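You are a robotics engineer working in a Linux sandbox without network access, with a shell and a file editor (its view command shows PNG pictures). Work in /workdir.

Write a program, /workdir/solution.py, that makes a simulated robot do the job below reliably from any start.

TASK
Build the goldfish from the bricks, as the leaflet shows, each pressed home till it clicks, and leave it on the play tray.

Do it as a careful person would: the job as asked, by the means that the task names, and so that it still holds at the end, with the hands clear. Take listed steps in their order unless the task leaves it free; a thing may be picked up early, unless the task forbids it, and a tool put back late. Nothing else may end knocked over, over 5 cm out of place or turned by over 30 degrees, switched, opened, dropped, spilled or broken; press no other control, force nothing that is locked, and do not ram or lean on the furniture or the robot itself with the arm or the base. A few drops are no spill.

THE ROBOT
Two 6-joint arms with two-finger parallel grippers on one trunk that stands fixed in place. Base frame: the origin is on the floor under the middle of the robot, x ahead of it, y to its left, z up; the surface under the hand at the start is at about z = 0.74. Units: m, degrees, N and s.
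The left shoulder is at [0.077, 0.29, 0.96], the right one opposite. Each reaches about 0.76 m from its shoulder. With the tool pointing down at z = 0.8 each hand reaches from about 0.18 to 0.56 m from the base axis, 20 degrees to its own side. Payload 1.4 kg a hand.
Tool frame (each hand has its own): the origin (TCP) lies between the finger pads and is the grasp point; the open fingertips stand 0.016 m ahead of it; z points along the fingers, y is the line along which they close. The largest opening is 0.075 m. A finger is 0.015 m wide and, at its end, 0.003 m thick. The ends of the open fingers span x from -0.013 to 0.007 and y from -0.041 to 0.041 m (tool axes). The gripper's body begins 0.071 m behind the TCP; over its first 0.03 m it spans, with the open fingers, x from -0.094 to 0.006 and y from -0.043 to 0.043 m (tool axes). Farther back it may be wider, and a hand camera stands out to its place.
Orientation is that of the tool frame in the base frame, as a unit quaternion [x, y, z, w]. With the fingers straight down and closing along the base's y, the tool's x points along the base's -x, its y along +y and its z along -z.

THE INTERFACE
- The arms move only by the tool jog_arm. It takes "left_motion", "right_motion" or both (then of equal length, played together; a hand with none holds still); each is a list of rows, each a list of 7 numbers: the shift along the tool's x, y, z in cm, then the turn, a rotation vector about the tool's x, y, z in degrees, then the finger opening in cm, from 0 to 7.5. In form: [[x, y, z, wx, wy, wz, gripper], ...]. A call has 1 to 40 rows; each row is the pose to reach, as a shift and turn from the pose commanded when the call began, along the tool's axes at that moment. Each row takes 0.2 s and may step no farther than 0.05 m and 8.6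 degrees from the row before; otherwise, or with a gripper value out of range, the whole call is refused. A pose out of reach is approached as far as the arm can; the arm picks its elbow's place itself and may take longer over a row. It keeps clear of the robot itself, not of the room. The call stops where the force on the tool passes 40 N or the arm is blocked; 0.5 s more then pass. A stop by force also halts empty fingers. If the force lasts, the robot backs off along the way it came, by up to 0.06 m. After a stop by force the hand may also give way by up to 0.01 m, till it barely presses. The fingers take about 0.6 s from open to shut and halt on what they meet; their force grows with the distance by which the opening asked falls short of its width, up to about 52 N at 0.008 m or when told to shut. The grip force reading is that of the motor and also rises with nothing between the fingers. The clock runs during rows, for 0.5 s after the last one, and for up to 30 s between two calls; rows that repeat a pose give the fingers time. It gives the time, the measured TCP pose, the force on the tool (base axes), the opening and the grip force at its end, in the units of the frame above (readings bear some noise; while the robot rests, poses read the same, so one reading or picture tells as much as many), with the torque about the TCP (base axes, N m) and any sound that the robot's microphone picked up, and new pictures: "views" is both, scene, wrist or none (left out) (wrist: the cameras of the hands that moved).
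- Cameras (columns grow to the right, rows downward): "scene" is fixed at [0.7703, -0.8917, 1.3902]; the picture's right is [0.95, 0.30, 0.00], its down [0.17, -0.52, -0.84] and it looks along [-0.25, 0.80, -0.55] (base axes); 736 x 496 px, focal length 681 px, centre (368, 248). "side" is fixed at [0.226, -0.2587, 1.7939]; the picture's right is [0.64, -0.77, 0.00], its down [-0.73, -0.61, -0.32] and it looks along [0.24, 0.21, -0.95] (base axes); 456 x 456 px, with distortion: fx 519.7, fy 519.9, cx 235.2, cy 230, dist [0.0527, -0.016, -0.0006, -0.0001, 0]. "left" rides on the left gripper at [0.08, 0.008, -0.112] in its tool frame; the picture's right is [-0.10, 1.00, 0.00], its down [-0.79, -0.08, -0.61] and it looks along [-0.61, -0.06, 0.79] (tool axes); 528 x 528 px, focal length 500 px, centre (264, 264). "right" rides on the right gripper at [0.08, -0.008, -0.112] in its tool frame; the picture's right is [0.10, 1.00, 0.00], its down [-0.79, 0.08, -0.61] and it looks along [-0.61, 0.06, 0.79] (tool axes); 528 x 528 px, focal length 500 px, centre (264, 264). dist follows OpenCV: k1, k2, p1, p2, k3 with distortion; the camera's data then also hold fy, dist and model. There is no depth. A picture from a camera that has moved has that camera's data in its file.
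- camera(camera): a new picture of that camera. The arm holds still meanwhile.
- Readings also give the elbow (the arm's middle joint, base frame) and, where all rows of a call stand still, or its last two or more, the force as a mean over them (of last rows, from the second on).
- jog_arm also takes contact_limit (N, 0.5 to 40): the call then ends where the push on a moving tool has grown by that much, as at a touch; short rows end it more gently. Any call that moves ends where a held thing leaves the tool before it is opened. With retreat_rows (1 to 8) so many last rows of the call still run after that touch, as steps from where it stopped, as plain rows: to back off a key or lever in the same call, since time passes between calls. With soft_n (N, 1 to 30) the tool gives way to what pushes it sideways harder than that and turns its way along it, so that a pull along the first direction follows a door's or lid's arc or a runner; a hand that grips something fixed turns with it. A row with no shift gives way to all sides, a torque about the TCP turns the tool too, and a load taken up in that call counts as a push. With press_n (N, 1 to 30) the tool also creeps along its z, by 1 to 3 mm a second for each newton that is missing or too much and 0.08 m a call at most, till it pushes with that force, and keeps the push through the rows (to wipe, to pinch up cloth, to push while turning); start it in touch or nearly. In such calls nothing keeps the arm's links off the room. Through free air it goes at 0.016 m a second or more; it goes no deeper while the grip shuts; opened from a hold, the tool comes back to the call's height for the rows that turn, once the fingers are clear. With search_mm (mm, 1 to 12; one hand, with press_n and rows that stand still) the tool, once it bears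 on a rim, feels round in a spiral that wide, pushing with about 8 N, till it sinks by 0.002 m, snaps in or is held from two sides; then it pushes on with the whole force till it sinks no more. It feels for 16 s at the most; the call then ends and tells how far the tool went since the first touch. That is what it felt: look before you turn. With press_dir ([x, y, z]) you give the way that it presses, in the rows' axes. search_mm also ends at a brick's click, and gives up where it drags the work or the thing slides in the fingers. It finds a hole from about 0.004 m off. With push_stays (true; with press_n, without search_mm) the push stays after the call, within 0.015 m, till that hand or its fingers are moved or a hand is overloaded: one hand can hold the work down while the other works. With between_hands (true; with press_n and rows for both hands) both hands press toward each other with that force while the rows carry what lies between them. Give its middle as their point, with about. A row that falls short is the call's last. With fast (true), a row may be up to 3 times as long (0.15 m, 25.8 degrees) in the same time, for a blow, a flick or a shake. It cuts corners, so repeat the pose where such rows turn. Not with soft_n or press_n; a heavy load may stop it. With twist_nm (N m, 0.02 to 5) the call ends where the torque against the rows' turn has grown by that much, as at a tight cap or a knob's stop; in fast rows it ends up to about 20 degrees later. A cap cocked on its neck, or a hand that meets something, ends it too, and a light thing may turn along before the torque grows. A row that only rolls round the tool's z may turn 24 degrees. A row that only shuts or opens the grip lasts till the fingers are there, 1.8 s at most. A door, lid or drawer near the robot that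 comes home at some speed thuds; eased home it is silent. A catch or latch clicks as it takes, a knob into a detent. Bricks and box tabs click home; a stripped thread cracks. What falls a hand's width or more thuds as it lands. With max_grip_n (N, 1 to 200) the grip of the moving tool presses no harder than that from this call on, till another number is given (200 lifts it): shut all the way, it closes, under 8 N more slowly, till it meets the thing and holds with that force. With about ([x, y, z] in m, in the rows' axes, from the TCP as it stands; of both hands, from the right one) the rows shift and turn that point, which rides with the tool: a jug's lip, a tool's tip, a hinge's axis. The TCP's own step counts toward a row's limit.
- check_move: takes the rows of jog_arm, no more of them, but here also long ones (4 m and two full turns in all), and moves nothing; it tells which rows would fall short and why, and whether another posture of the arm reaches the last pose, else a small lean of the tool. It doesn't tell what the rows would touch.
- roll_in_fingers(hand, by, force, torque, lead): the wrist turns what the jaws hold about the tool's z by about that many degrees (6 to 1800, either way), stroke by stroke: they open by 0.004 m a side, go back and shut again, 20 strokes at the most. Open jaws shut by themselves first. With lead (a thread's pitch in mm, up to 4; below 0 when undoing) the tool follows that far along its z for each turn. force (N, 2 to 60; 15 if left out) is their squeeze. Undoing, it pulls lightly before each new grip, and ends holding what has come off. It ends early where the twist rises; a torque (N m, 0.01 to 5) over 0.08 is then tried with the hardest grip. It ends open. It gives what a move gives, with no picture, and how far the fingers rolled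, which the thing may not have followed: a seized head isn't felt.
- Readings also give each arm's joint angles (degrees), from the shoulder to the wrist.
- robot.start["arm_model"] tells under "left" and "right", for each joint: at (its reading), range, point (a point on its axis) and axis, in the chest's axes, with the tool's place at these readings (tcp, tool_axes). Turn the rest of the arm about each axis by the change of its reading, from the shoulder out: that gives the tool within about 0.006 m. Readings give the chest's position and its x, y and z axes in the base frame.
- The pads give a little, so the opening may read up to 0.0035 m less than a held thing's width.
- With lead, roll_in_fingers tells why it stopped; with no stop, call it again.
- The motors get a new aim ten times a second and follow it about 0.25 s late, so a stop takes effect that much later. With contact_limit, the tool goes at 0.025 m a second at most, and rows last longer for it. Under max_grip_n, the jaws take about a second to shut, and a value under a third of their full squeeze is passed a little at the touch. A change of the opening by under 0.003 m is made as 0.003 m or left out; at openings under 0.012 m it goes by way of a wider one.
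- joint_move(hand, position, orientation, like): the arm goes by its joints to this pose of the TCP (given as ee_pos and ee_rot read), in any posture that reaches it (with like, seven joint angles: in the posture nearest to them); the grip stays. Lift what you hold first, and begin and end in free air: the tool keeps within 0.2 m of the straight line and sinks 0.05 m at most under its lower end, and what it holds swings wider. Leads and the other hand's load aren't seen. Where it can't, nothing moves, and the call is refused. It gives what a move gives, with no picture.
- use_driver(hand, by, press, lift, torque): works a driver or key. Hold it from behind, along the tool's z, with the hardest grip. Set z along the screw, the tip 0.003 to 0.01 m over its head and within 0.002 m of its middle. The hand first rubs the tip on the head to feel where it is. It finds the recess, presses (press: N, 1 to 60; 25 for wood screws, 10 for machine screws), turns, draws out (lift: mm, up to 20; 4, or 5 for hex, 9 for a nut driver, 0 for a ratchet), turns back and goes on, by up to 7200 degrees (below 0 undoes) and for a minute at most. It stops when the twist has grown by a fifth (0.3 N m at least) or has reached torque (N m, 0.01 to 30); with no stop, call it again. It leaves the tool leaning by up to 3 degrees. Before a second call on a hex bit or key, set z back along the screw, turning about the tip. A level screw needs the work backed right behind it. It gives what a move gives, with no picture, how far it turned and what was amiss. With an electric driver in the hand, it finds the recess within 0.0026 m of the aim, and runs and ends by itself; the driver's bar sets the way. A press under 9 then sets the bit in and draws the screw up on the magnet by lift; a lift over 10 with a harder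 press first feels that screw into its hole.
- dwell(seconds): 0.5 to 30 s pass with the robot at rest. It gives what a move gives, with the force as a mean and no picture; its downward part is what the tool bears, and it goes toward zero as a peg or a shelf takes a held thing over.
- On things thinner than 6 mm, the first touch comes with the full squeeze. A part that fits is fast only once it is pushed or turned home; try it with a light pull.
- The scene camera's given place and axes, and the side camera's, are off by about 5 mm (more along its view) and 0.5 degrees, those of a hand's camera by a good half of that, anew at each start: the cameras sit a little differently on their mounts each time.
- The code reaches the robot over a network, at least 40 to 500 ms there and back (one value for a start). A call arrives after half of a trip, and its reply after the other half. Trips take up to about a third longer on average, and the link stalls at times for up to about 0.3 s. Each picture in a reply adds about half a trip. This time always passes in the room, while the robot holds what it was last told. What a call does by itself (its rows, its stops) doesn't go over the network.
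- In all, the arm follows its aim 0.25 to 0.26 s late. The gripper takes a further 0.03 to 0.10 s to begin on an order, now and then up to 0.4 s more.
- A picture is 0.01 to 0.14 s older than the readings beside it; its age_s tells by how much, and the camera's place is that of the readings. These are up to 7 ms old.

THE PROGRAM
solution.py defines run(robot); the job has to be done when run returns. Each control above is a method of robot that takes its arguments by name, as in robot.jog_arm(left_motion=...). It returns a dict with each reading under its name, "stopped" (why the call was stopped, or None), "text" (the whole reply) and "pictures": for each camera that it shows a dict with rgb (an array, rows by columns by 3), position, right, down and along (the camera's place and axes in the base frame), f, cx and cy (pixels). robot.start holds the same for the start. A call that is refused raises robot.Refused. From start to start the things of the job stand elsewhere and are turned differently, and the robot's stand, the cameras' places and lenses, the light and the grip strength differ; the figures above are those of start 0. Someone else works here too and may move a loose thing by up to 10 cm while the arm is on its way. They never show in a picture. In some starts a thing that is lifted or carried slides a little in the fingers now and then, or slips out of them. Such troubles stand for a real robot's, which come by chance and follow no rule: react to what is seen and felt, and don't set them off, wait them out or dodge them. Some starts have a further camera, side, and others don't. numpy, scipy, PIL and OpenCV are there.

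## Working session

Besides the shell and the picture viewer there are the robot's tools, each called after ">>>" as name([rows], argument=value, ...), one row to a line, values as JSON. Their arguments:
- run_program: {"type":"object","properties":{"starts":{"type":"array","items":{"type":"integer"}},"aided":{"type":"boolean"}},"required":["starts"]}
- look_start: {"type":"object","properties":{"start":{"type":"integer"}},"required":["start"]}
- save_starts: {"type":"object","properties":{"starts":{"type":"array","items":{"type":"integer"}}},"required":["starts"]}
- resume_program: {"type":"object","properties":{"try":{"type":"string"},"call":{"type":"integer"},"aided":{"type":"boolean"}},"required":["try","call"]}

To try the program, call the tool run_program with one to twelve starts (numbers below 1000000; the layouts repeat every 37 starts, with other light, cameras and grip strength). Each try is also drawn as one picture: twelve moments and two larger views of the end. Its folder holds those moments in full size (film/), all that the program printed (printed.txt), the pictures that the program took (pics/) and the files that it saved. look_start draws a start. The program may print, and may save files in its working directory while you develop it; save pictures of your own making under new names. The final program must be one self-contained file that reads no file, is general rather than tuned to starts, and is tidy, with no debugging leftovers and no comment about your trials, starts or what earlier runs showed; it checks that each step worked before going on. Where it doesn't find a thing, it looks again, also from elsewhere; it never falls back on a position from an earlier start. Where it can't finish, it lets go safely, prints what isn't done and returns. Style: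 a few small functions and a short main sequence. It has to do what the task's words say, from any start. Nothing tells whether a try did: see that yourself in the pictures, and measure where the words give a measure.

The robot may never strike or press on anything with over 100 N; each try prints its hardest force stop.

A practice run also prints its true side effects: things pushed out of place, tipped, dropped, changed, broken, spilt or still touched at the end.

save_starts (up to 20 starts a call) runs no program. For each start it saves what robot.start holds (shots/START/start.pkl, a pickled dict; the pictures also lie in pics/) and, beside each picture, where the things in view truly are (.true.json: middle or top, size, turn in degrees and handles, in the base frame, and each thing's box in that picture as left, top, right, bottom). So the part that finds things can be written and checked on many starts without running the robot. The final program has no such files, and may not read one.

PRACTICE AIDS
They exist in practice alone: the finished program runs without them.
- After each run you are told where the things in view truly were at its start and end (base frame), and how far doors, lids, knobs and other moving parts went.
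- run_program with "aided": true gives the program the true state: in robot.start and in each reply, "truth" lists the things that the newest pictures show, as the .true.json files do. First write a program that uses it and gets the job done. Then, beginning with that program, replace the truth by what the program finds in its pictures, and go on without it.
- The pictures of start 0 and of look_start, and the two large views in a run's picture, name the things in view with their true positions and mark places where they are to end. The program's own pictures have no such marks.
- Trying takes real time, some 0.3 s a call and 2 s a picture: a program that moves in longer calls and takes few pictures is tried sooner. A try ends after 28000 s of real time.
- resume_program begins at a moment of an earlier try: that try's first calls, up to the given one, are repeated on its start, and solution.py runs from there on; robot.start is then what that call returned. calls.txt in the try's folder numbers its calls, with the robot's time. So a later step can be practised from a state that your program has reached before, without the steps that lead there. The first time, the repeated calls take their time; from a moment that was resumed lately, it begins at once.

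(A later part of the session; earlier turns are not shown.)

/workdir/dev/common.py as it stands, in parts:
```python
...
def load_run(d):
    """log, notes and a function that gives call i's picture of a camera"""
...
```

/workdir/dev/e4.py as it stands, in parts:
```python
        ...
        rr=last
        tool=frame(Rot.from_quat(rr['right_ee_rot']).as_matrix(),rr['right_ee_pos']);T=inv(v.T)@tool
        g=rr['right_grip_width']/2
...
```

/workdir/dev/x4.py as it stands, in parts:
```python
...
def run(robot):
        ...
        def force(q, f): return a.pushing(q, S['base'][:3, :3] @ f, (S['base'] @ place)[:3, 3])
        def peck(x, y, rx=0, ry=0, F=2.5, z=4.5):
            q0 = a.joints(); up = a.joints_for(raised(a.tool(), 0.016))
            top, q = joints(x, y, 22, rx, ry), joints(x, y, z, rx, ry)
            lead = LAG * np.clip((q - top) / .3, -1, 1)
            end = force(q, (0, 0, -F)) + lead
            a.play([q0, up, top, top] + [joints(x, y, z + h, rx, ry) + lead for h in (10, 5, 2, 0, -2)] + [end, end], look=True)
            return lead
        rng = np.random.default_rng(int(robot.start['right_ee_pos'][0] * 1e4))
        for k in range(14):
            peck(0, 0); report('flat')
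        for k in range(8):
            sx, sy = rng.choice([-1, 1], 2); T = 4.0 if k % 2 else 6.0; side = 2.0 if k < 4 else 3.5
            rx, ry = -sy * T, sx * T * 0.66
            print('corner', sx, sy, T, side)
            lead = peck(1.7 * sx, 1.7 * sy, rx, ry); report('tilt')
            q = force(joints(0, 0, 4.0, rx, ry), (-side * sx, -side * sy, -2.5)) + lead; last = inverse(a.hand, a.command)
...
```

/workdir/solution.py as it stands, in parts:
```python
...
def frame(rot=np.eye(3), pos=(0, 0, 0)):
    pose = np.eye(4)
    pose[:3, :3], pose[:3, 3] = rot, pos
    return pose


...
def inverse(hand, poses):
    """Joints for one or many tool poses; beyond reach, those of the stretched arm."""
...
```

>>> run_program(starts=[29,66,103], aided=true)

```text
start 29: the program ran to its end; ended at 27 s after 8 calls; force stops 0; side effects: none; picture: runs/013_start29/film.png
truly, at the start (base frame, m): play tray top [0.525, 0.013, 0.744], turned -93.0 degrees; blue base plate middle [0.458, 0.015, 0.749], turned 88.0 degrees; light blue two-by-three brick middle [0.612, 0.029, 0.756], turned -94.0 degrees; green round brick middle [0.42, -0.12, 0.756], turned -92.0 degrees; white two-by-four building plate middle [0.502, 0.277, 0.749], turned -90.0 degrees; green round plate middle [0.481, -0.127, 0.749], turned 89.0 degrees; orange two-by-four brick middle [0.562, 0.275, 0.756], turned 88.0 degrees; orange two-by-three brick middle [0.538, -0.198, 0.756], turned 90.0 degrees; yellow two-by-four building plate middle [0.475, -0.206, 0.749], turned 87.0 degrees; orange two-by-three building plate middle [0.616, 0.107, 0.749], turned -94.0 degrees; orange two-by-four building plate middle [0.624, 0.269, 0.749], turned -92.0 degrees; orange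 two-by-two brick middle [0.417, -0.187, 0.756], turned -96.0 degrees; orange two-by-two sloped brick middle [0.539, -0.131, 0.756], turned -95.0 degrees; red two-by-two sloped brick middle [0.5, 0.2, 0.756], turned 84.0 degrees; white one-by-two brick middle [0.433, 0.3, 0.756], turned -96.0 degrees; black round brick middle [0.429, 0.243, 0.756], turned 89.0 degrees
truly, at the end (base frame, m): play tray top [0.525, 0.013, 0.744], turned -93.0 degrees; blue base plate middle [0.458, 0.015, 0.749], turned 88.0 degrees; light blue two-by-three brick middle [0.612, 0.029, 0.756], turned -94.0 degrees; green round brick middle [0.42, -0.12, 0.756], turned -92.0 degrees; white two-by-four building plate middle [0.502, 0.277, 0.749], turned -90.0 degrees; green round plate middle [0.481, -0.127, 0.749], turned 89.0 degrees; orange two-by-four brick middle [0.562, 0.275, 0.756], turned 88.0 degrees; orange two-by-three brick middle [0.459, 0.025, 0.766], turned 87.0 degrees; yellow two-by-four building plate middle [0.475, -0.206, 0.749], turned 87.0 degrees; orange two-by-three building plate middle [0.616, 0.107, 0.749], turned -94.0 degrees; orange two-by-four building plate middle [0.624, 0.269, 0.749], turned -92.0 degrees; orange two-by-two brick middle [0.417, -0.187, 0.756], turned -96.0 degrees; orange two-by-two sloped brick middle [0.539, -0.131, 0.756], turned -95.0 degrees; red two-by-two sloped brick middle [0.5, 0.2, 0.756], turned 84.0 degrees; white one-by-two brick middle [0.433, 0.3, 0.756], turned -96.0 degrees; black round brick middle [0.429, 0.243, 0.756], turned 89.0 degrees
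[  78.46   -5.45 -109.57  -30.73  -27.91   81.09] 0.7783408331784581
reset [-0.1 -0.1 -0.  -0.  -0.   0. ] ([], None)
base [455.8   17.62 743.41   0.    -0.    88.  ] 0.691538616401643
held [-0.18 -0.02 -0.99  0.06  0.49 -0.2 ] 0.6016818109756208
Traceback (most recent call last):
  File "solution.py", line 925, in run
    a.move(raised(base @ place, 0.06) @ inv(held), raised(base @ place, 0.03) @ inv(held), look=True)
    ~~~~~~^^^^^^^^^^^^^^^^^^^^^^^^^^^^^^^^^^^^^^^^^^^^^^^^^^^^^^^^^^^^^^^^^^^^^^^^^^^^^^^^^^^^^^^^^^^
  File "solution.py", line 631, in move
    self.glide([self.joints_for(pose) for pose in poses], opening, look, stride=0.014)
    ~~~~~~~~~~^^^^^^^^^^^^^^^^^^^^^^^^^^^^^^^^^^^^^^^^^^^^^^^^^^^^^^^^^^^^^^^^^^^^^^^^
  File "solution.py", line 628, in glide
    self.play(commands, opening, look)
    ~~~~~~~~~^^^^^^^^^^^^^^^^^^^^^^^^^
  File "solution.py", line 616, in play
    raise Trouble(f"the {self.hand} arm was stopped: {self.reply['stopped']}")
<run_path>.Trouble: the right arm was stopped: stopped in row 23 (right hand): the held thing left the tool; the commanded pose is now the measured one
real time 30 in calls 30 calls 9 pictures 9 clock 27.2

start 66: the program ran to its end; ended at 178 s after 92 calls; force stops 0; side effects: goldfish is still touched; picture: runs/013_start66/film.png
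truly, at the start (base frame, m): play tray top [0.525, 0.013, 0.744], turned -93.0 degrees; blue base plate middle [0.458, 0.015, 0.749], turned 88.0 degrees; light blue two-by-three brick middle [0.612, 0.029, 0.756], turned -94.0 degrees; green round brick middle [0.42, -0.12, 0.756], turned -92.0 degrees; white two-by-four building plate middle [0.502, 0.277, 0.749], turned -90.0 degrees; green round plate middle [0.481, -0.127, 0.749], turned 89.0 degrees; orange two-by-four brick middle [0.562, 0.275, 0.756], turned 88.0 degrees; orange two-by-three brick middle [0.538, -0.198, 0.756], turned 90.0 degrees; yellow two-by-four building plate middle [0.475, -0.206, 0.749], turned 87.0 degrees; orange two-by-three building plate middle [0.616, 0.107, 0.749], turned -94.0 degrees; orange two-by-four building plate middle [0.624, 0.269, 0.749], turned -92.0 degrees; orange two-by-two brick middle [0.417, -0.187, 0.756], turned -96.0 degrees; orange two-by-two sloped brick middle [0.539, -0.131, 0.756], turned -95.0 degrees; red two-by-two sloped brick middle [0.5, 0.2, 0.756], turned 84.0 degrees; white one-by-two brick middle [0.433, 0.3, 0.756], turned -96.0 degrees; black round brick middle [0.429, 0.243, 0.756], turned 89.0 degrees
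truly, at the end (base frame, m): play tray top [0.525, 0.013, 0.744], turned -93.0 degrees; blue base plate middle [0.458, 0.015, 0.749], turned 88.0 degrees; light blue two-by-three brick middle [0.612, 0.029, 0.756], turned -94.0 degrees; green round brick middle [0.42, -0.12, 0.756], turned -92.0 degrees; white two-by-four building plate middle [0.502, 0.277, 0.749], turned -90.0 degrees; green round plate middle [0.481, -0.127, 0.749], turned 89.0 degrees; orange two-by-four brick middle [0.562, 0.275, 0.756], turned 88.0 degrees; orange two-by-three brick middle [0.463, 0.027, 0.787], turned 88.0 degrees; yellow two-by-four building plate middle [0.475, -0.206, 0.749], turned 87.0 degrees; orange two-by-three building plate middle [0.616, 0.107, 0.749], turned -94.0 degrees; orange two-by-four building plate middle [0.624, 0.269, 0.749], turned -92.0 degrees; orange two-by-two brick middle [0.417, -0.186, 0.756], turned -96.0 degrees; orange two-by-two sloped brick middle [0.54, -0.131, 0.756], turned -95.0 degrees; red two-by-two sloped brick middle [0.5, 0.2, 0.756], turned 84.0 degrees; white one-by-two brick middle [0.433, 0.3, 0.756], turned -96.0 degrees; black round brick middle [0.429, 0.243, 0.756], turned 89.0 degrees
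0.64 aside 3.25
      moved [ 0.02  0.04 -1.39 -0.16 -0.01  0.07] asked [ 0.   -0.22  0.   -0.67 -0.19 -0.03] lead [-0.02  0.39  1.39 -0.96  0.42 -0.46]
82 nudge [ 3.74 -3.7  11.34 -0.4  -0.32 -0.11] (0.64, 0.69) base [0.23 0.48 0.12] None ([], None) 3.6 160.3
      turns [ 0.    0.84  0.    0.51 -0.08 -0.12] drop 7.3 aside 2.36
      moved [ 0.05 -0.05  0.31 -0.29 -0.34 -0.05] asked [ 0.    0.55  0.    0.51 -0.08 -0.12] lead [-0.05  0.99 -0.31 -0.16  0.68 -0.53]
83 nudge [ 3.01 -4.39 10.24 -0.63 -0.14 -0.03] (0.63, 0.69) base [0.14 0.26 0.01] None ([], None) 2.9 162.3
      turns [ 0.    0.71  0.    0.59  0.2  -0.  ] drop 6.19 aside 2.88
      moved [-0.04  0.21  0.57  0.53  0.27 -0.22] asked [ 0.    0.42  0.    0.59  0.2  -0.  ] lead [ 0.04  1.21 -0.57 -0.1   0.61 -0.31]
84 nudge [-0.61  0.47  5.98  0.47  0.55  0.16] (0.62, 0.69) base [-0.13  0.06 -0.03] None ([], None) 2.9 164.3
      turns [ 0.    0.23  0.   -0.35  0.02  0.17] drop 1.98 aside 1.58
      moved [ 0.05  0.11 -0.38  0.11 -0.13  0.38] asked [ 0.   -0.06  0.   -0.35  0.02  0.17] lead [-0.05  1.04  0.38 -0.57  0.76 -0.52]
85 nudge [-0.07 -0.35  6.73  0.3   0.6  -0.24] (0.62, 0.68) base [0.17 0.2  0.01] None ([], None) 2.8 166.3
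      turns [ 0.    0.32  0.   -0.16  0.12 -0.23] drop 2.72 aside 0.96
      moved [-0.08  0.62 -0.72 -0.06  0.39 -0.53] asked [ 0.    0.03  0.   -0.16  0.12 -0.23] lead [ 0.08  0.44  0.72 -0.67  0.48 -0.22]
86 nudge [ 2.28 -1.62  4.45  0.28  0.14  0.2 ] (0.63, 0.69) base [-0.64 -0.09  0.03] None ([], None) 3.1 168.4
      turns [ 0.    0.05  0.    0.51 -0.21  0.18] drop 0.45 aside 2.62
      moved [ 0.06  0.26 -1.03  0.71 -0.38  0.45] asked [ 0.   -0.24  0.    0.51 -0.21  0.18] lead [-0.06 -0.06  1.03 -0.86  0.65 -0.48]
87 nudge [ 2.22 -2.62  7.18  0.09  0.31 -0.15] (0.63, 0.69) base [ 0.21 -0.01 -0.08] None ([], None) 3.8 170.4
      turns [ 0.    0.37  0.    0.47  0.05 -0.15] drop 3.16 aside 2.14
      moved [-0.02 -0.05 -1.14  0.4   0.07 -0.19] asked [ 0.    0.08  0.    0.47  0.05 -0.15] lead [ 0.02  0.07  1.14 -0.79  0.62 -0.44]
88 nudge [ 4.7  -5.75 11.9  -0.51 -0.1   0.07] (0.63, 0.69) base [ 0.45 -0.12  0.04] None ([], None) 3.0 172.4
      moved [-0.04  0.5   0.8  -0.48  0.18 -0.1 ]
89 TOUCH [ 2.8  -2.87  4.43  0.18  0.26  0.16] (0.62, 0.69) base [-0.38 -0.   -0.09] None ([], None) 3.3 174.0
90 PROBE [ 2.89 -3.    4.43  0.19  0.28  0.22] (0.62, 0.69) base [-1.05 -0.16 -0.06] None ([], None) 4.8 175.6
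real time 344 in calls 331 calls 93 pictures 79 clock 178.2

start 103: the program ran to its end; ended at 558 s after 250 calls; force stops 0; side effects: none; picture: runs/013_start103/film.png
truly, at the start (base frame, m): play tray top [0.525, 0.013, 0.744], turned -93.0 degrees; blue base plate middle [0.458, 0.015, 0.749], turned 88.0 degrees; light blue two-by-three brick middle [0.612, 0.029, 0.756], turned -94.0 degrees; green round brick middle [0.42, -0.12, 0.756], turned -92.0 degrees; white two-by-four building plate middle [0.501, 0.277, 0.749], turned -90.0 degrees; green round plate middle [0.481, -0.127, 0.749], turned 89.0 degrees; orange two-by-four brick middle [0.562, 0.275, 0.756], turned 88.0 degrees; orange two-by-three brick middle [0.538, -0.198, 0.756], turned 90.0 degrees; yellow two-by-four building plate middle [0.475, -0.206, 0.749], turned 87.0 degrees; orange two-by-three building plate middle [0.616, 0.107, 0.749], turned -94.0 degrees; orange two-by-four building plate middle [0.624, 0.269, 0.749], turned -92.0 degrees; orange two-by-two brick middle [0.417, -0.186, 0.756], turned -96.0 degrees; orange two-by-two sloped brick middle [0.539, -0.131, 0.756], turned -95.0 degrees; red two-by-two sloped brick middle [0.5, 0.2, 0.756], turned 84.0 degrees; white one-by-two brick middle [0.433, 0.3, 0.756], turned -96.0 degrees; black round brick middle [0.429, 0.243, 0.756], turned 89.0 degrees
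truly, at the end (base frame, m): play tray top [0.525, 0.013, 0.744], turned -93.0 degrees; blue base plate middle [0.458, 0.015, 0.749], turned 88.0 degrees; light blue two-by-three brick middle [0.612, 0.029, 0.756], turned -94.0 degrees; green round brick middle [0.42, -0.12, 0.756], turned -92.0 degrees; white two-by-four building plate middle [0.502, 0.277, 0.749], turned -90.0 degrees; green round plate middle [0.457, -0.033, 0.775], turned 88.0 degrees; orange two-by-four brick middle [0.562, 0.275, 0.756], turned 88.0 degrees; orange two-by-three brick middle [0.459, 0.023, 0.762], turned 88.0 degrees; yellow two-by-four building plate middle [0.458, 0.015, 0.775], turned 88.0 degrees; orange two-by-three building plate middle [0.616, 0.107, 0.749], turned -94.0 degrees; orange two-by-four building plate middle [0.624, 0.269, 0.749], turned -92.0 degrees; orange two-by-two brick middle [0.457, -0.033, 0.762], turned -92.0 degrees; orange two-by-two sloped brick middle [0.54, -0.131, 0.756], turned -95.0 degrees; red two-by-two sloped brick middle [0.5, 0.2, 0.756], turned 84.0 degrees; white one-by-two brick middle [0.433, 0.3, 0.756], turned -96.0 degrees; black round brick middle [0.429, 0.243, 0.756], turned 89.0 degrees
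6  0.84 -0.57]
238 nudge [-1.79  0.39  7.67 -0.06 -0.07 -0.48] (0.57, 0.65) base [0.18 0.47 0.  ] None ([], None) 4.3 532.2
      turns [ 0.    0.45  0.   -0.55  0.43 -0.45] drop 3.56 aside 3.06
      moved [-0.09  0.04 -0.07 -1.01  0.54 -0.56] asked [ 0.    0.13  0.   -0.55  0.43 -0.45] lead [ 0.09  0.77  0.07 -0.6   0.73 -0.47]
239 nudge [ 2.24 -2.77  7.7  -0.53 -0.82  0.19] (0.56, 0.64) base [-0.5  -0.47  0.06] None ([], None) 3.0 534.5
      turns [ 0.    0.46  0.    0.43 -0.06  0.18] drop 3.7 aside 2.1
      moved [-0.06  0.02 -0.28  0.52  0.19  0.09] asked [ 0.    0.15  0.    0.43 -0.06  0.18] lead [ 0.06  0.9   0.28 -0.69  0.47 -0.37]
240 nudge [ 2.39 -1.98  8.77 -0.12 -0.84  0.26] (0.58, 0.65) base [-0.62 -0.05 -0.13] None ([], None) 3.2 536.9
      turns [ 0.    0.6   0.    0.21 -0.25  0.24] drop 4.79 aside 1.34
      moved [-0.02  0.37 -0.39  0.42 -0.31  0.26] asked [ 0.    0.28  0.    0.21 -0.25  0.24] lead [ 0.02  0.81  0.39 -0.89  0.53 -0.39]
241 nudge [ 0.97 -1.52  7.53 -0.13 -0.39 -0.22] (0.57, 0.65) base [-0.16 -0.33  0.01] None ([], None) 3.2 539.2
      turns [ 0.    0.44  0.    0.12  0.07 -0.21] drop 3.52 aside 0.43
      moved [ 0.07  0.18 -0.07 -0.01 -0.13 -0.11] asked [ 0.    0.13  0.    0.12  0.07 -0.21] lead [-0.07  0.76  0.07 -0.77  0.73 -0.5 ]
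242 nudge [ 0.87 -1.74  6.24  0.14 -0.28  0.02] (0.58, 0.65) base [0.37 0.42 0.05] None ([], None) 3.5 541.6
      turns [0.   0.28 0.   0.22 0.1  0.03] drop 2.24 aside 1.08
      moved [ 0.06  0.43 -0.49  0.19  0.1  -0.11] asked [ 0.   -0.03  0.    0.22  0.1   0.03] lead [-0.06  0.3   0.49 -0.75  0.74 -0.36]
243 nudge [ 1.67 -2.34  5.04  0.34 -0.35  0.3 ] (0.56, 0.65) base [ 0.1   0.54 -0.06] None ([], None) 3.0 544.0
      turns [ 0.    0.13  0.    0.49 -0.02  0.3 ] drop 1.07 aside 2.44
      moved [-0.05 -0.39 -0.25  0.67  0.21  0.2 ] asked [ 0.   -0.18  0.    0.49 -0.02  0.3 ] lead [ 0.05  0.51  0.25 -0.92  0.5  -0.26]
244 nudge [ 1.36 -1.24  8.86  0.38 -0.36  0.03] (0.57, 0.64) base [ 0.29 -0.34  0.09] None ([], None) 2.9 546.3
      moved [-0.05  0.3   0.04 -0.34  0.01  0.04]
245 TOUCH [ 1.78 -1.38  6.22  0.38 -0.26 -0.05] (0.58, 0.65) base [-0.51 -0.5  -0.1 ] None ([], None) 2.5 548.2
246 PROBE [ 1.51  0.15  1.48  0.9  -0.28 -0.14] (0.58, 0.64) base [-0.63  0.36  0.07] None ([], None) 5.1 550.2
247 PRESS 15 [ 1.06  0.   -0.99  0.15 -0.44 -0.32] (0.55, 0.64) base [-0.38  0.34  0.02] None (['heard: click'], None) 7.5 552.2
real time 1080 in calls 1042 calls 251 pictures 203 clock 557.6
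```

```bash
cd /workdir && head -90 runs/013_start103/printed.txt | cut -c1-170; grep -E "target|TOUCH|PROBE|PRESS" runs/013_start103/printed.txt | cut -c1-150
```

```text
[  79.41   -7.13 -112.37  -30.56  -27.83   80.98] 0.8905266493781459
reset [-0.  0.  0. -0.  0.  0.] ([], None)
base [455.73  17.94 743.73   0.    -0.    88.  ] 0.6759563271550573
held [-1.    0.03  0.58  0.04  0.69 -0.02] 0.5805101640011524
8 hover [ 0.21  2.15 30.29  0.26  0.09  0.29] (0.57, 0.69) base [-0.57 -0.29 -0.05] None ([], None) 7.8 29.9
target (3, 0)
9 near [ 0.76  0.44  8.69  0.17 -0.19 -0.22] (0.61, 0.67) base [-0.16  0.16 -0.15] None ([], None) 2.9 31.9
      turns [ 0.    0.54  0.   -0.77  0.43 -0.17] drop 4.67 aside 3.96
      moved [ 0.    0.14  0.16 -0.82  0.63 -0.32] asked [ 0.    0.25  0.   -0.77  0.43 -0.17] lead [-0.    0.76 -0.16 -0.39  0.4  -0.2 ]
10 nudge [ 3.23 -0.58  6.58  0.08 -0.55 -0.07] (0.59, 0.67) base [0.89 0.3  0.26] None ([], None) 3.5 34.2
      turns [ 0.    0.3   0.   -0.09  0.08 -0.07] drop 2.58 aside 0.53
      moved [-0.06  0.03 -0.01  0.34 -0.01 -0.09] asked [ 0.    0.01  0.   -0.09  0.08 -0.07] lead [ 0.06  0.74  0.01 -0.83  0.49 -0.17]
11 nudge [ 2.26  0.53  6.26  0.31 -0.36 -0.  ] (0.59, 0.67) base [-0.57 -0.34 -0.07] None ([], None) 3.6 36.5
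      turns [ 0.    0.26  0.   -0.39  0.06  0.01] drop 2.27 aside 1.83
      moved [-0.01  0.04  0.03 -0.58 -0.22  0.34] asked [ 0.   -0.03  0.   -0.39  0.06  0.01] lead [ 0.01  0.67 -0.03 -0.64  0.77 -0.51]
12 nudge [ 3.09 -1.56  5.6  -0.2  -0.46 -0.37] (0.58, 0.68) base [ 0.13  0.03 -0.01] None ([], None) 3.5 38.9
      turns [ 0.    0.18  0.    0.17  0.34 -0.33] drop 1.57 aside 1.14
      moved [-0.09 -0.11  0.37  0.06  0.71 -0.47] asked [ 0.   -0.11  0.    0.17  0.34 -0.33] lead [ 0.09  0.67 -0.37 -0.53  0.39 -0.36]
13 nudge [ 3.76  1.08  4.89  0.52 -0.83  0.14] (0.59, 0.67) base [-0.76 -0.57 -0.11] None ([], None) 3.3 41.2
      turns [ 0.    0.1   0.   -0.15 -0.4   0.09] drop 0.9 aside 1.45
      moved [ 0.04  0.13 -0.32 -0.1  -0.8   0.1 ] asked [ 0.   -0.19  0.   -0.15 -0.4   0.09] lead [-0.04  0.35  0.32 -0.58  0.8  -0.37]
14 nudge [ 2.89 -1.82  5.25 -0.29 -0.66  0.05] (0.6, 0.67) base [0.32 0.18 0.02] None ([], None) 3.7 43.5
      turns [0.   0.14 0.   0.15 0.37 0.1 ] drop 1.22 aside 1.52
      moved [-0.01 -0.57  0.14 -0.34  0.63  0.02] asked [ 0.   -0.15  0.    0.15  0.37  0.1 ] lead [ 0.01  0.78 -0.14 -0.08  0.54 -0.29]
15 nudge [ 6.55 -2.5   9.44 -0.5  -1.37  0.1 ] (0.59, 0.68) base [-0.21 -0.12 -0.01] None ([], None) 3.3 45.9
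      turns [ 0.    0.62  0.    0.43 -0.3   0.06] drop 5.39 aside 2.29
      moved [-0.02  0.43 -0.01  0.83 -0.21  0.1 ] asked [ 0.    0.33  0.    0.43 -0.3   0.06] lead [ 0.02  0.68  0.01 -0.48  0.45 -0.33]
16 nudge [ 2.23  0.86  6.13  0.29 -0.53 -0.13] (0.59, 0.66) base [0.12 0.18 0.03] None ([], None) 3.6 48.4
      moved [ 0.03  0.2   0.05 -0.37 -0.11  0.03]
17 TOUCH [ 2.66  0.42  4.3   0.22 -0.69 -0.06] (0.59, 0.67) base [-0.03 -0.21 -0.01] None ([], None) 4.5 50.3
18 PROBE [ 2.65  0.42  4.24 -0.   -0.63 -0.01] (0.59, 0.67) base [-0.3   0.8  -0.08] None ([], None) 6.5 52.2
target (0, 3)
21 near [-1.47  3.06  6.59  0.33  0.27 -0.49] (0.59, 0.66) base [ 0.8  -0.46  0.16] None ([], None) 2.6 57.1
      turns [ 0.    0.3   0.   -0.38  0.38 -0.46] drop 2.54 aside 2.32
      moved [-0.06 -0.07 -0.67 -0.13  0.3  -0.29] asked [ 0.    0.    0.   -0.38  0.38 -0.46] lead [ 0.06  0.73  0.67 -0.7   0.68 -0.51]
22 nudge [ 1.58 -0.29 10.39 -0.15 -0.32 -0.04] (0.6, 0.66) base [0.36 0.26 0.02] None ([], None) 3.4 59.4
      turns [0.   0.74 0.   0.2  0.31 0.  ] drop 6.36 aside 1.4
      moved [-0.    0.37 -0.26  0.36  0.32  0.06] asked [0.   0.45 0.   0.2  0.31 0.  ] lead [ 0.    0.8   0.26 -0.85  0.67 -0.57]
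23 nudge [ 1.55  1.65  8.37  0.45 -0.24 -0.04] (0.59, 0.66) base [-0.28 -0.05 -0.11] None ([], None) 3.6 61.8
      turns [ 0.    0.51  0.    0.06 -0.06 -0.05] drop 4.38 aside 0.35
      moved [-0.22 -0.01  0.77 -0.94  0.16 -0.36] asked [ 0.    0.22  0.    0.06 -0.06 -0.05] lead [ 0.22  1.03 -0.77  0.14  0.44 -0.26]
24 nudge [ 1.85  0.73  5.3   0.17 -0.36  0.21] (0.59, 0.67) base [-1.14 -0.49 -0.1 ] None ([], None) 3.6 64.0
      turns [0.   0.15 0.   0.48 0.01 0.21] drop 1.29 aside 2.4
      moved [ 0.05  0.16 -0.27  1.89 -0.27  0.61] asked [ 0.   -0.14  0.    0.48  0.01  0.21] lead [-0.05  0.73  0.27 -1.27  0.72 -0.66]
25 nudge [-4.25  6.72  4.91  1.45  0.92 -0.43] (0.6, 0.66) base [ 0.46  0.11 -0.03] None ([], None) 5.3 66.4
      turns [ 0.    0.08  0.   -1.2   0.27 -0.4 ] drop 0.72 aside 5.95
      moved [ 0.03 -0.09 -0.22 -1.71  0.4  -0.59] asked [ 0.   -0.21  0.   -1.2   0.27 -0.4 ] lead [-0.03  0.61  0.22 -0.76  0.59 -0.48]
26 nudge [ 3.08  0.42  6.26  0.2  -0.64  0.12] (0.58, 0.67) base [ 0.11 -0.23  0.15] None ([], None) 5.3 68.7
      turns [ 0.    0.26  0.    0.64 -0.19  0.1 ] drop 2.25 aside 3.11
      moved [ 0.09 -0.09  0.4  -0.   -0.27  0.12] asked [ 0.   -0.03  0.    0.64 -0.19  0.1 ] lead [-0.09  0.66 -0.4  -0.12  0.67 -0.5 ]
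27 nudge [ 1.34  1.2   5.48  0.25 -0.34 -0.03] (0.59, 0.67) base [0.38 0.57 0.06] None ([], None) 3.3 71.0
      turns [ 0.    0.17  0.    0.35  0.07 -0.03] drop 1.48 aside 1.64
      moved [-0.12 -0.22  0.23  0.59  0.09 -0.16] asked [ 0.   -0.12  0.    0.35  0.07 -0.03] lead [ 0.12  0.77 -0.23 -0.37  0.64 -0.37]
28 nudge [-0.7   3.59  6.37  0.76  0.03  0.16] (0.6, 0.66) base [-0.63 -0.49 -0.13] None ([], None) 3.6 73.3
      moved [ 0.09  0.35 -0.35 -0.11  0.11  0.03]
29 TOUCH [ 0.39  3.19  4.76  0.81 -0.16  0.21] (0.6, 0.67) base [ 0.57  0.33 -0.  ] None ([], None) 2.9 75.3
30 PROBE [ 0.31  3.39  4.36  0.97 -0.07  0.34] (0.6, 0.67) base [-0.23  0.56 -0.01] None ([], None) 6.3 77.2
target (-3, 0)
33 near [-3.78  5.14  4.63  0.91  0.63  0.15] (0.6, 0.66) base [-1.73 -2.51 -0.27] None ([], None) 4.2 82.1
      turns [ 0.    0.07  0.   -0.99 -0.86  0.06] drop 0.6 aside 5.41
      moved [ 0.1   0.02  0.1  -1.22 -0.75  0.15] asked [ 0.   -0.22  0.   -0.99 -0.86  0.06] lead [-0.1   0.41 -0.1  -0.21  0.49 -0.44]
34 nudge [-2.27 -0.59  4.69 -0.54  0.39 -0.1 ] (0.6, 0.66) base [0.77 0.96 0.22] None ([], None) 5.3 84.5
      turns [ 0.    0.08  0.    0.15 -0.03 -0.11] drop 0.69 aside 0.66
      moved [ 0.04 -0.34 -0.05  0.4   0.   -0.21] asked [ 0.   -0.21  0.    0.15 -0.03 -0.11] lead [-0.04  0.53  0.05 -0.46  0.46 -0.33]
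35 nudge [-2.76 -0.43  7.69 -0.52  0.49  0.06] (0.62, 0.68) base [0.43 0.25 0.1 ] None ([], None) 3.2 86.8
      turns [ 0.    0.43  0.   -0.23  0.03  0.07] drop 3.68 aside 1.04
      moved [ 0.05  0.14 -0.48  0.3  -0.13  0.3 ] asked [ 0.    0.14  0.   -0.23  0.03  0.07] lead [-0.05  0.53  0.48 -0.99  0.61 -0.56]
36 nudge [-2.44 -1.    8.82 -0.6   0.51 -0.15] (0.61, 0.68) base [ 0.14  0.32 -0.11] None ([], None) 3.3 89.1
      turns [ 0.    0.56  0.   -0.16  0.1  -0.14] drop 4.8 aside 0.87
      moved [ 0.04 -0.02 -0.45 -0.31  0.07 -0.39] asked [ 0.    0.27  0.   -0.16  0.1  -0.14] lead [-0.04  0.82  0.45 -0.84  0.64 -0.31]
37 nudge [ 0.28 -4.07 11.22 -1.16  0.    0.13] (0.6, 0.68) base [0.3  0.22 0.13] None ([], None) 3.5 91.5
      turns [0.   0.83 0.   0.48 0.06 0.14] drop 7.18 aside 2.36
      moved [-0.01  0.5  -0.33  0.17  0.08  0.13] asked [0.   0.54 0.   0.48 0.06 0.14] lead [ 0.01  0.85  0.33 -0.53  0.61 -0.3 ]
38 nudge [-0.21 -2.79  7.57 -0.8   0.15 -0.09] (0.6, 0.68) base [ 0.14 -0.49  0.06] None ([], None) 3.3 93.9
      turns [ 0.    0.41  0.    0.54 -0.05 -0.1 ] drop 3.56 aside 2.5
      moved [-0.07 -0.11  0.46  0.13  0.2  -0.01] asked [ 0.    0.12  0.    0.54 -0.05 -0.1 ] lead [ 0.07  1.09 -0.46 -0.12  0.37 -0.39]
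39 nudge [-1.32 -0.86  6.81 -0.34  0.33  0.11] (0.61, 0.68) base [-0.62  0.21 -0.11] None ([], None) 3.1 96.2
      turns [ 0.    0.33  0.    0.11 -0.21  0.09] drop 2.83 aside 0.9
      moved [ 0.02  0.5  -0.41  0.45 -0.5   0.12] asked [ 0.    0.04  0.    0.11 -0.21  0.09] lead [-0.02  0.63  0.41 -0.45  0.66 -0.42]
40 nudge [-3.73 -0.45  4.58 -0.28  0.8   0.11] (0.62, 0.67) base [ 0.25 -0.02 -0.1 ] None ([], None) 4.2 98.5
      moved [ 0.03  0.12 -0.12  0.12 -0.   -0.14]
41 TOUCH [-3.72 -0.47  4.61 -0.2   0.86  0.19] (0.61, 0.67) base [-0.07  0.36  0.1 ] None ([], None) 7.0 100.4
42 PROBE [-3.7  -0.54  4.6  -0.21  0.86  0.3 ] (0.62, 0.67) base [-0.2   0.49 -0.05] None ([], None) 7.0 102.3
target (0, 0)
45 near [-1.64  0.5   6.55  0.21  0.34 -0.13] (0.6, 0.67) base [ 0.7  -0.38 -0.03] None ([], None) 2.5 107.3
      turns [ 0.    0.29  0.   -0.52  0.28 -0.1 ] drop 2.49 aside 2.65
      moved [-0.04  0.13 -0.09 -0.39  0.12  0.32] asked [ 0.   -0.    0.   -0.52  0.28 -0.1 ] lead [ 0.04  0.52  0.09 -0.58  0.76 -0.77]
46 nudge [-0.03 -0.53  5.79 -0.04 -0.04 -0.56] (0.6, 0.67) base [-0.35 -0.1   0.09] None ([], None) 3.5 109.7
      turns [ 0.    0.2   0.   -0.    0.2  -0.55] drop 1.76 aside 0.55
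      moved [ 0.02 -0.17 -0.   -0.08  0.42 -0.92] asked [ 0.   -0.09  0.   -0.    0.2  -0.55] lead [-0.02  0.61  0.   -0.5   0.54 -0.4 ]
target (3, 0)
17 TOUCH [ 2.66  0.42  4.3   0.22 -0.69 -0.06] (0.59, 0.67) base [-0.03 -0.21 -0.01] None ([], None) 4.5 50.3
18 PROBE [ 2.65  0.42  4.24 -0.   -0.63 -0.01] (0.59, 0.67) base [-0.3   0.8  -0.08] None ([], None) 6.5 52.2
target (0, 3)
29 TOUCH [ 0.39  3.19  4.76  0.81 -0.16  0.21] (0.6, 0.67) base [ 0.57  0.33 -0.  ] None ([], None) 2.9 75.3
30 PROBE [ 0.31  3.39  4.36  0.97 -0.07  0.34] (0.6, 0.67) base [-0.23  0.56 -0.01] None ([], None) 6.3 77.2
target (-3, 0)
41 TOUCH [-3.72 -0.47  4.61 -0.2   0.86  0.19] (0.61, 0.67) base [-0.07  0.36  0.1 ] None ([], None) 7.0 100.4
42 PROBE [-3.7  -0.54  4.6  -0.21  0.86  0.3 ] (0.62, 0.67) base [-0.2   0.49 -0.05] None ([], None) 7.0 102.3
target (0, 0)
52 TOUCH [ 0.17  0.02  3.39  0.24 -0.23  0.1 ] (0.6, 0.67) base [-0.09 -0.19  0.06] None ([], None) 5.7 123.4
53 PROBE [ 0.18  0.09  2.74  0.33 -0.21  0.24] (0.59, 0.66) base [-0.4   0.59  0.02] None ([], None) 10.5 125.3
54 PRESS 15 [ 0.47  0.13 -0.38  0.19 -0.42  0.19] (0.59, 0.67) base [0.51 1.92 0.15] None (['heard: click'], None) 8.1 127.3
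target (3, 0)
71 TOUCH [ 4.79 -1.65  4.35 -0.24 -0.65  0.5 ] (0.58, 0.66) base [ 0.28  0.29 -0.06] None ([], None) 3.9 170.5
72 PROBE [ 4.83 -1.71  4.3  -0.34 -0.6   0.31] (0.59, 0.66) base [-0.44  0.55  0.09] None ([], None) 6.5 172.4
target (0, 3)
83 TOUCH [ 1.47  1.54  4.11 -0.18 -0.3   0.33] (0.58, 0.67) base [ 0.3   0.38 -0.01] None ([], None) 5.9 195.7
84 PROBE [ 1.47  1.55  4.09 -0.21 -0.32  0.37] (0.59, 0.66) base [-0.08  0.93  0.12] None ([], None) 6.3 197.7
target (-3, 0)
95 TOUCH [-2.5  -0.96  6.06 -1.01  0.03  0.22] (0.59, 0.66) base [-0.07  0.    0.02] None ([], None) 2.5 220.6
96 PROBE [-2.51  0.03  4.05 -0.78  0.01  0.19] (0.59, 0.65) base [-0.91  0.13 -0.06] None ([], None) 4.4 222.5
target (0, 0)
104 TOUCH [-1.09  1.3   3.95 -0.02 -0.08  0.18] (0.58, 0.66) base [-0.   -0.31  0.02] None ([], None) 4.1 239.1
105 PROBE [-1.11  1.36  3.95  0.04 -0.1   0.33] (0.58, 0.65) base [-1.19  0.44 -0.13] None ([], None) 7.0 241.1
target (0, 0)
116 TOUCH [ 0.87 -0.58  4.88 -0.34 -0.53  0.06] (0.58, 0.66) base [-0.32 -0.26 -0.1 ] None ([], None) 2.8 264.5
117 PROBE [ 0.18  0.14  2.72 -0.15 -0.37  0.21] (0.58, 0.67) base [-0.29  0.22  0.09] None ([], None) 6.0 266.5
118 PRESS 15 [ 0.27  0.08 -0.14 -0.14 -0.17  0.14] (0.57, 0.66) base [-0.09  0.94 -0.02] None (['heard: click'], None) 9.3 268.4
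target (3, 0)
136 TOUCH [ 3.03  0.79  8.04  0.49 -0.   -0.08] (0.59, 0.66) base [0.23 0.13 0.08] None ([], None) 2.7 314.0
137 PROBE [2.53 1.13 4.5  0.48 0.24 0.01] (0.59, 0.65) base [-0.86 -0.13 -0.1 ] None ([], None) 5.3 316.0
target (0, 3)
148 TOUCH [-0.49  2.09  4.24 -0.38  0.   -0.  ] (0.61, 0.65) base [ 0.12  0.17 -0.  ] None ([], None) 5.3 339.5
149 PROBE [-0.52  2.1   4.2  -0.45  0.05  0.14] (0.61, 0.66) base [-0.67  0.01 -0.02] None ([], None) 8.1 341.4
target (-3, 0)
156 TOUCH [-2.06 -0.45  4.48 -0.46  0.57  0.36] (0.61, 0.66) base [0.33 0.68 0.12] None ([], None) 4.4 355.3
157 PROBE [-2.05 -0.48  4.44 -0.49  0.48  0.34] (0.61, 0.66) base [-0.02  0.4   0.08] None ([], None) 7.4 357.3
target (0, 0)
168 TOUCH [-0.15 -0.07  3.39  0.47  0.67  0.04] (0.6, 0.66) base [-0.2   1.12 -0.1 ] None ([], None) 5.4 380.9
169 PROBE [-0.13 -0.07  3.11  0.5   0.7   0.05] (0.61, 0.67) base [-0.54  0.7   0.  ] None ([], None) 9.3 382.9
170 PRESS 15 [-0.49 -0.06  0.5   0.04  0.14  0.07] (0.61, 0.66) base [-0.46  0.21 -0.03] None (['heard: click'], None) 8.8 384.9
target (3, 0)
188 TOUCH [ 4.74 -1.67  5.   -0.1  -0.33  0.32] (0.58, 0.64) base [-0.28  0.21  0.05] None ([], None) 3.9 427.7
189 PROBE [ 4.85 -1.69  4.91 -0.24 -0.43  0.22] (0.59, 0.65) base [-0.5   0.03  0.01] None ([], None) 6.6 429.7
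target (0, 3)
200 TOUCH [ 1.52  2.23  4.65  0.31 -0.29  0.44] (0.59, 0.65) base [-0.03  0.01 -0.05] None ([], None) 3.6 453.3
201 PROBE [ 1.28  2.77  2.93  0.42 -0.17  0.57] (0.59, 0.65) base [-0.58  0.38 -0.21] None ([], None) 7.0 455.3
202 PRESS 15 [ 1.43  2.73  2.73  0.08 -0.04  0.31] (0.56, 0.64) base [-0.67  0.43 -0.  ] None ([], None) 7.6 457.4
203 PRESS 25 [ 1.45  2.71  2.65 -0.22  0.02  0.22] (0.56, 0.65) base [-2.06  2.4   0.03] None ([], None) 8.1 459.4
204 PRESS 32 [ 1.45  2.71  2.65 -0.19 -0.08  0.27] (0.59, 0.66) base [-1.58  2.21 -0.04] None ([], None) 7.2 461.4
target (-3, 0)
212 TOUCH [-1.42 -0.42  2.89 -0.39  0.11  0.11] (0.58, 0.65) base [-0.36  0.19 -0.02] None ([], None) 3.8 479.0
213 PROBE [-1.44 -0.42  2.91 -0.3   0.16  0.2 ] (0.57, 0.65) base [-0.99  0.57 -0.1 ] None ([], None) 7.1 481.0
214 PRESS 15 [-1.45 -0.42  2.88 -0.42  0.02 -0.02] (0.57, 0.64) base [-0.44  0.17 -0.06] None ([], None) 7.7 483.0
215 PRESS 25 [-1.5  -0.44  2.89 -0.25 -0.09 -0.01] (0.57, 0.65) base [-2.19  2.85  0.04] None ([], None) 7.2 485.0
216 PRESS 32 [-1.52 -0.41  2.84 -0.33 -0.4  -0.13] (0.56, 0.65) base [-1.11  2.11  0.15] None ([], None) 7.4 487.1
target (0, 0)
224 TOUCH [ 1.87 -1.21  4.55  0.35 -1.19  0.4 ] (0.57, 0.64) base [-0.8  -0.35 -0.03] None ([], None) 3.8 504.5
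225 PROBE [ 1.89 -1.23  4.52  0.36 -1.23  0.55] (0.56, 0.64) base [-0.72  0.17 -0.09] None ([], None) 6.5 506.5
target (0, 0)
233 TOUCH [ 2.04 -2.32  4.75  0.93 -0.4   0.41] (0.58, 0.65) base [ 0.17  0.42 -0.06] None ([], None) 3.9 522.8
234 PROBE [ 2.1  -2.3   4.69  1.01 -0.45  0.47] (0.57, 0.65) base [-0.39  0.35  0.13] None ([], None) 6.4 524.8
target (0, 0)
245 TOUCH [ 1.78 -1.38  6.22  0.38 -0.26 -0.05] (0.58, 0.65) base [-0.51 -0.5  -0.1 ] None ([], None) 2.5 548.2
246 PROBE [ 1.51  0.15  1.48  0.9  -0.28 -0.14] (0.58, 0.64) base [-0.63  0.36  0.07] None ([], None) 5.1 550.2
247 PRESS 15 [ 1.06  0.   -0.99  0.15 -0.44 -0.32] (0.55, 0.64) base [-0.38  0.34  0.02] None (['heard: click'], None) 7.5 552.2
```

```bash
cd /workdir && cat > dev/m6.py <<'EOF'
from common import *
from solution import *
import re
import matplotlib; matplotlib.use('Agg'); import matplotlib.pyplot as plt
fig,ax=plt.subplots(2,3,figsize=(15,8))
for r,d in enumerate(('013_start66','013_start103')):
    log,notes,pic=load_run(d); L=open(f'/workdir/runs/{d}/printed.txt').read().split('\n'); D=[]
    for a,b in zip(L,L[1:]):
        if 'lead' in a:
            lead=np.array(a.split('lead [')[1].rstrip(']').split(),float); i=int(b.split()[0]); rep=log[i][2]
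            q=inverse('right',frame(Rotation.from_quat(rep['right_ee_rot']).as_matrix(),rep['right_ee_pos'])); D.append(np.r_[q,lead])
    D=np.array(D); print(D[:,6:].mean(0),D[:,6:].std(0))
    for k in range(3): ax[r,k].scatter(D[:,3+k],D[:,9+k],c=np.arange(len(D)),s=12)
plt.savefig('v.png',dpi=70)
EOF
cd dev && python m6.py 2>&1 | tail -5; python - <<'EOF'
import pickle
log,notes=pickle.load(open('/workdir/runs/013_start103/log.pkl','rb'))
print(log[54][2]['text'])
EOF
```

```text
Traceback (most recent call last):
  File "/workdir/dev/m6.py", line 4, in <module>
    import matplotlib; matplotlib.use('Agg'); import matplotlib.pyplot as plt
    ^^^^^^^^^^^^^^^^^
ModuleNotFoundError: No module named 'matplotlib'
clock: 127.3
left_ee_pos: [0.2404, 0.4884, 0.9862]
left_ee_rot: [-0.003, 1.0, 0.009, -0.003]
left_ft_force: [-0.9, -0.6, -0.2]
left_moment: [0.01, -0.01, -0.01]
left_grip_width: 0.075
left_grip_force: 0.0
left_joint angles: [-39.4, 4.2, 0.0, 98.9, 76.5, 91.0, -39.1]
left_elbow: [0.0909, 0.3251, 1.2229]
right_ee_pos: [0.4542, 0.0239, 0.771]
right_ee_rot: [-0.689, 0.719, 0.077, 0.059]
right_ft_force: [-4.7, -3.3, 19.3]
right_moment: [0.03, -0.15, 0.08]
right_grip_width: 0.0306
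right_grip_force: 54.9
right_joint angles: [40.0, 68.2, 0.0, 45.1, 60.5, 80.8, -47.0]
right_elbow: [0.2632, -0.13, 1.0582]
right joints allow a turn about the tool's z of: [170.0, -70.0]
chest position: [-0.0001, 0.0, 0.96]
chest axes: [[1.0, 0.0, 0.0003], [0.0, 1.0, 0.0], [-0.0003, 0.0, 1.0]]
heard: click
```

```bash
cd /workdir/dev && cat > m6.py <<'EOF'
from common import *
from solution import *
for r,d in enumerate(('013_start66','013_start103')):
    log,notes,pic=load_run(d); L=open(f'/workdir/runs/{d}/printed.txt').read().split('\n'); D=[]
    for a,b in zip(L,L[1:]):
        if 'lead' in a:
            lead=np.array(a.split('lead [')[1].rstrip(']').split(),float); i=int(b.split()[0]); rep=log[i][2]
            z=float(b.split('[')[1].split()[2])
            q=inverse('right',frame(Rotation.from_quat(rep['right_ee_rot']).as_matrix(),rep['right_ee_pos']))
            if z>5.2: D.append(np.r_[q,lead,i])
    D=np.array(D); print(D[:,6:].mean(0),D[:,6:].std(0))
    E=D[:45]
    for k in (4,):
        o=np.argsort(E[:,k]); print(E[o,k]); print(E[o,6+k])
EOF
python m6.py
```

```text
[-0.01  0.62  0.28 -0.6   0.64 -0.44 52.69] [ 0.06  0.42  0.65  0.4   0.13  0.14 23.01]
[ 8.8   8.95  8.99  9.04  9.13  9.35  9.46  9.49  9.51  9.55  9.62  9.65  9.66  9.66  9.66  9.7   9.71  9.72  9.73  9.73  9.73  9.78  9.8   9.8   9.81  9.84  9.85  9.86
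  9.88  9.9   9.91  9.93  9.98 10.03 10.04 10.04 10.15 10.18 11.4 ]
[0.87 0.59 0.46 0.86 0.58 0.86 0.86 0.84 0.68 0.74 0.7  0.76 0.56 0.65 0.67 0.73 0.54 0.72 0.7  0.64 0.62 0.61 0.62 0.69 0.77 0.43 0.42 0.53 0.69 0.63 0.63 0.37 0.53
 0.56 0.43 0.57 0.49 0.54 0.86]
[  0.01   0.69   0.05  -0.59   0.58  -0.45 123.47] [ 0.06  0.16  0.29  0.37  0.13  0.13 70.29]
[ 8.37  8.44  8.49  8.52  8.72  8.95  9.02  9.06  9.15  9.2   9.22  9.22  9.23  9.26  9.29  9.43  9.43  9.45  9.51  9.54  9.61  9.61  9.63  9.69  9.73  9.76  9.77  9.77
  9.78  9.85  9.85  9.86  9.88  9.88  9.9   9.9   9.93 10.03 10.06 10.08 10.1  10.14 10.18 10.38 10.4 ]
[0.61 0.64 0.46 0.61 0.37 0.74 0.76 0.73 0.53 0.57 0.7  0.75 0.74 0.57 0.68 0.59 0.54 0.8  0.57 0.77 0.55 0.67 0.67 0.63 0.64 0.49 0.44 0.4  0.85 0.63 0.71 0.68 0.45
 0.59 0.51 0.59 0.71 0.62 0.58 0.54 0.51 0.38 0.54 0.28 0.4 ]
```

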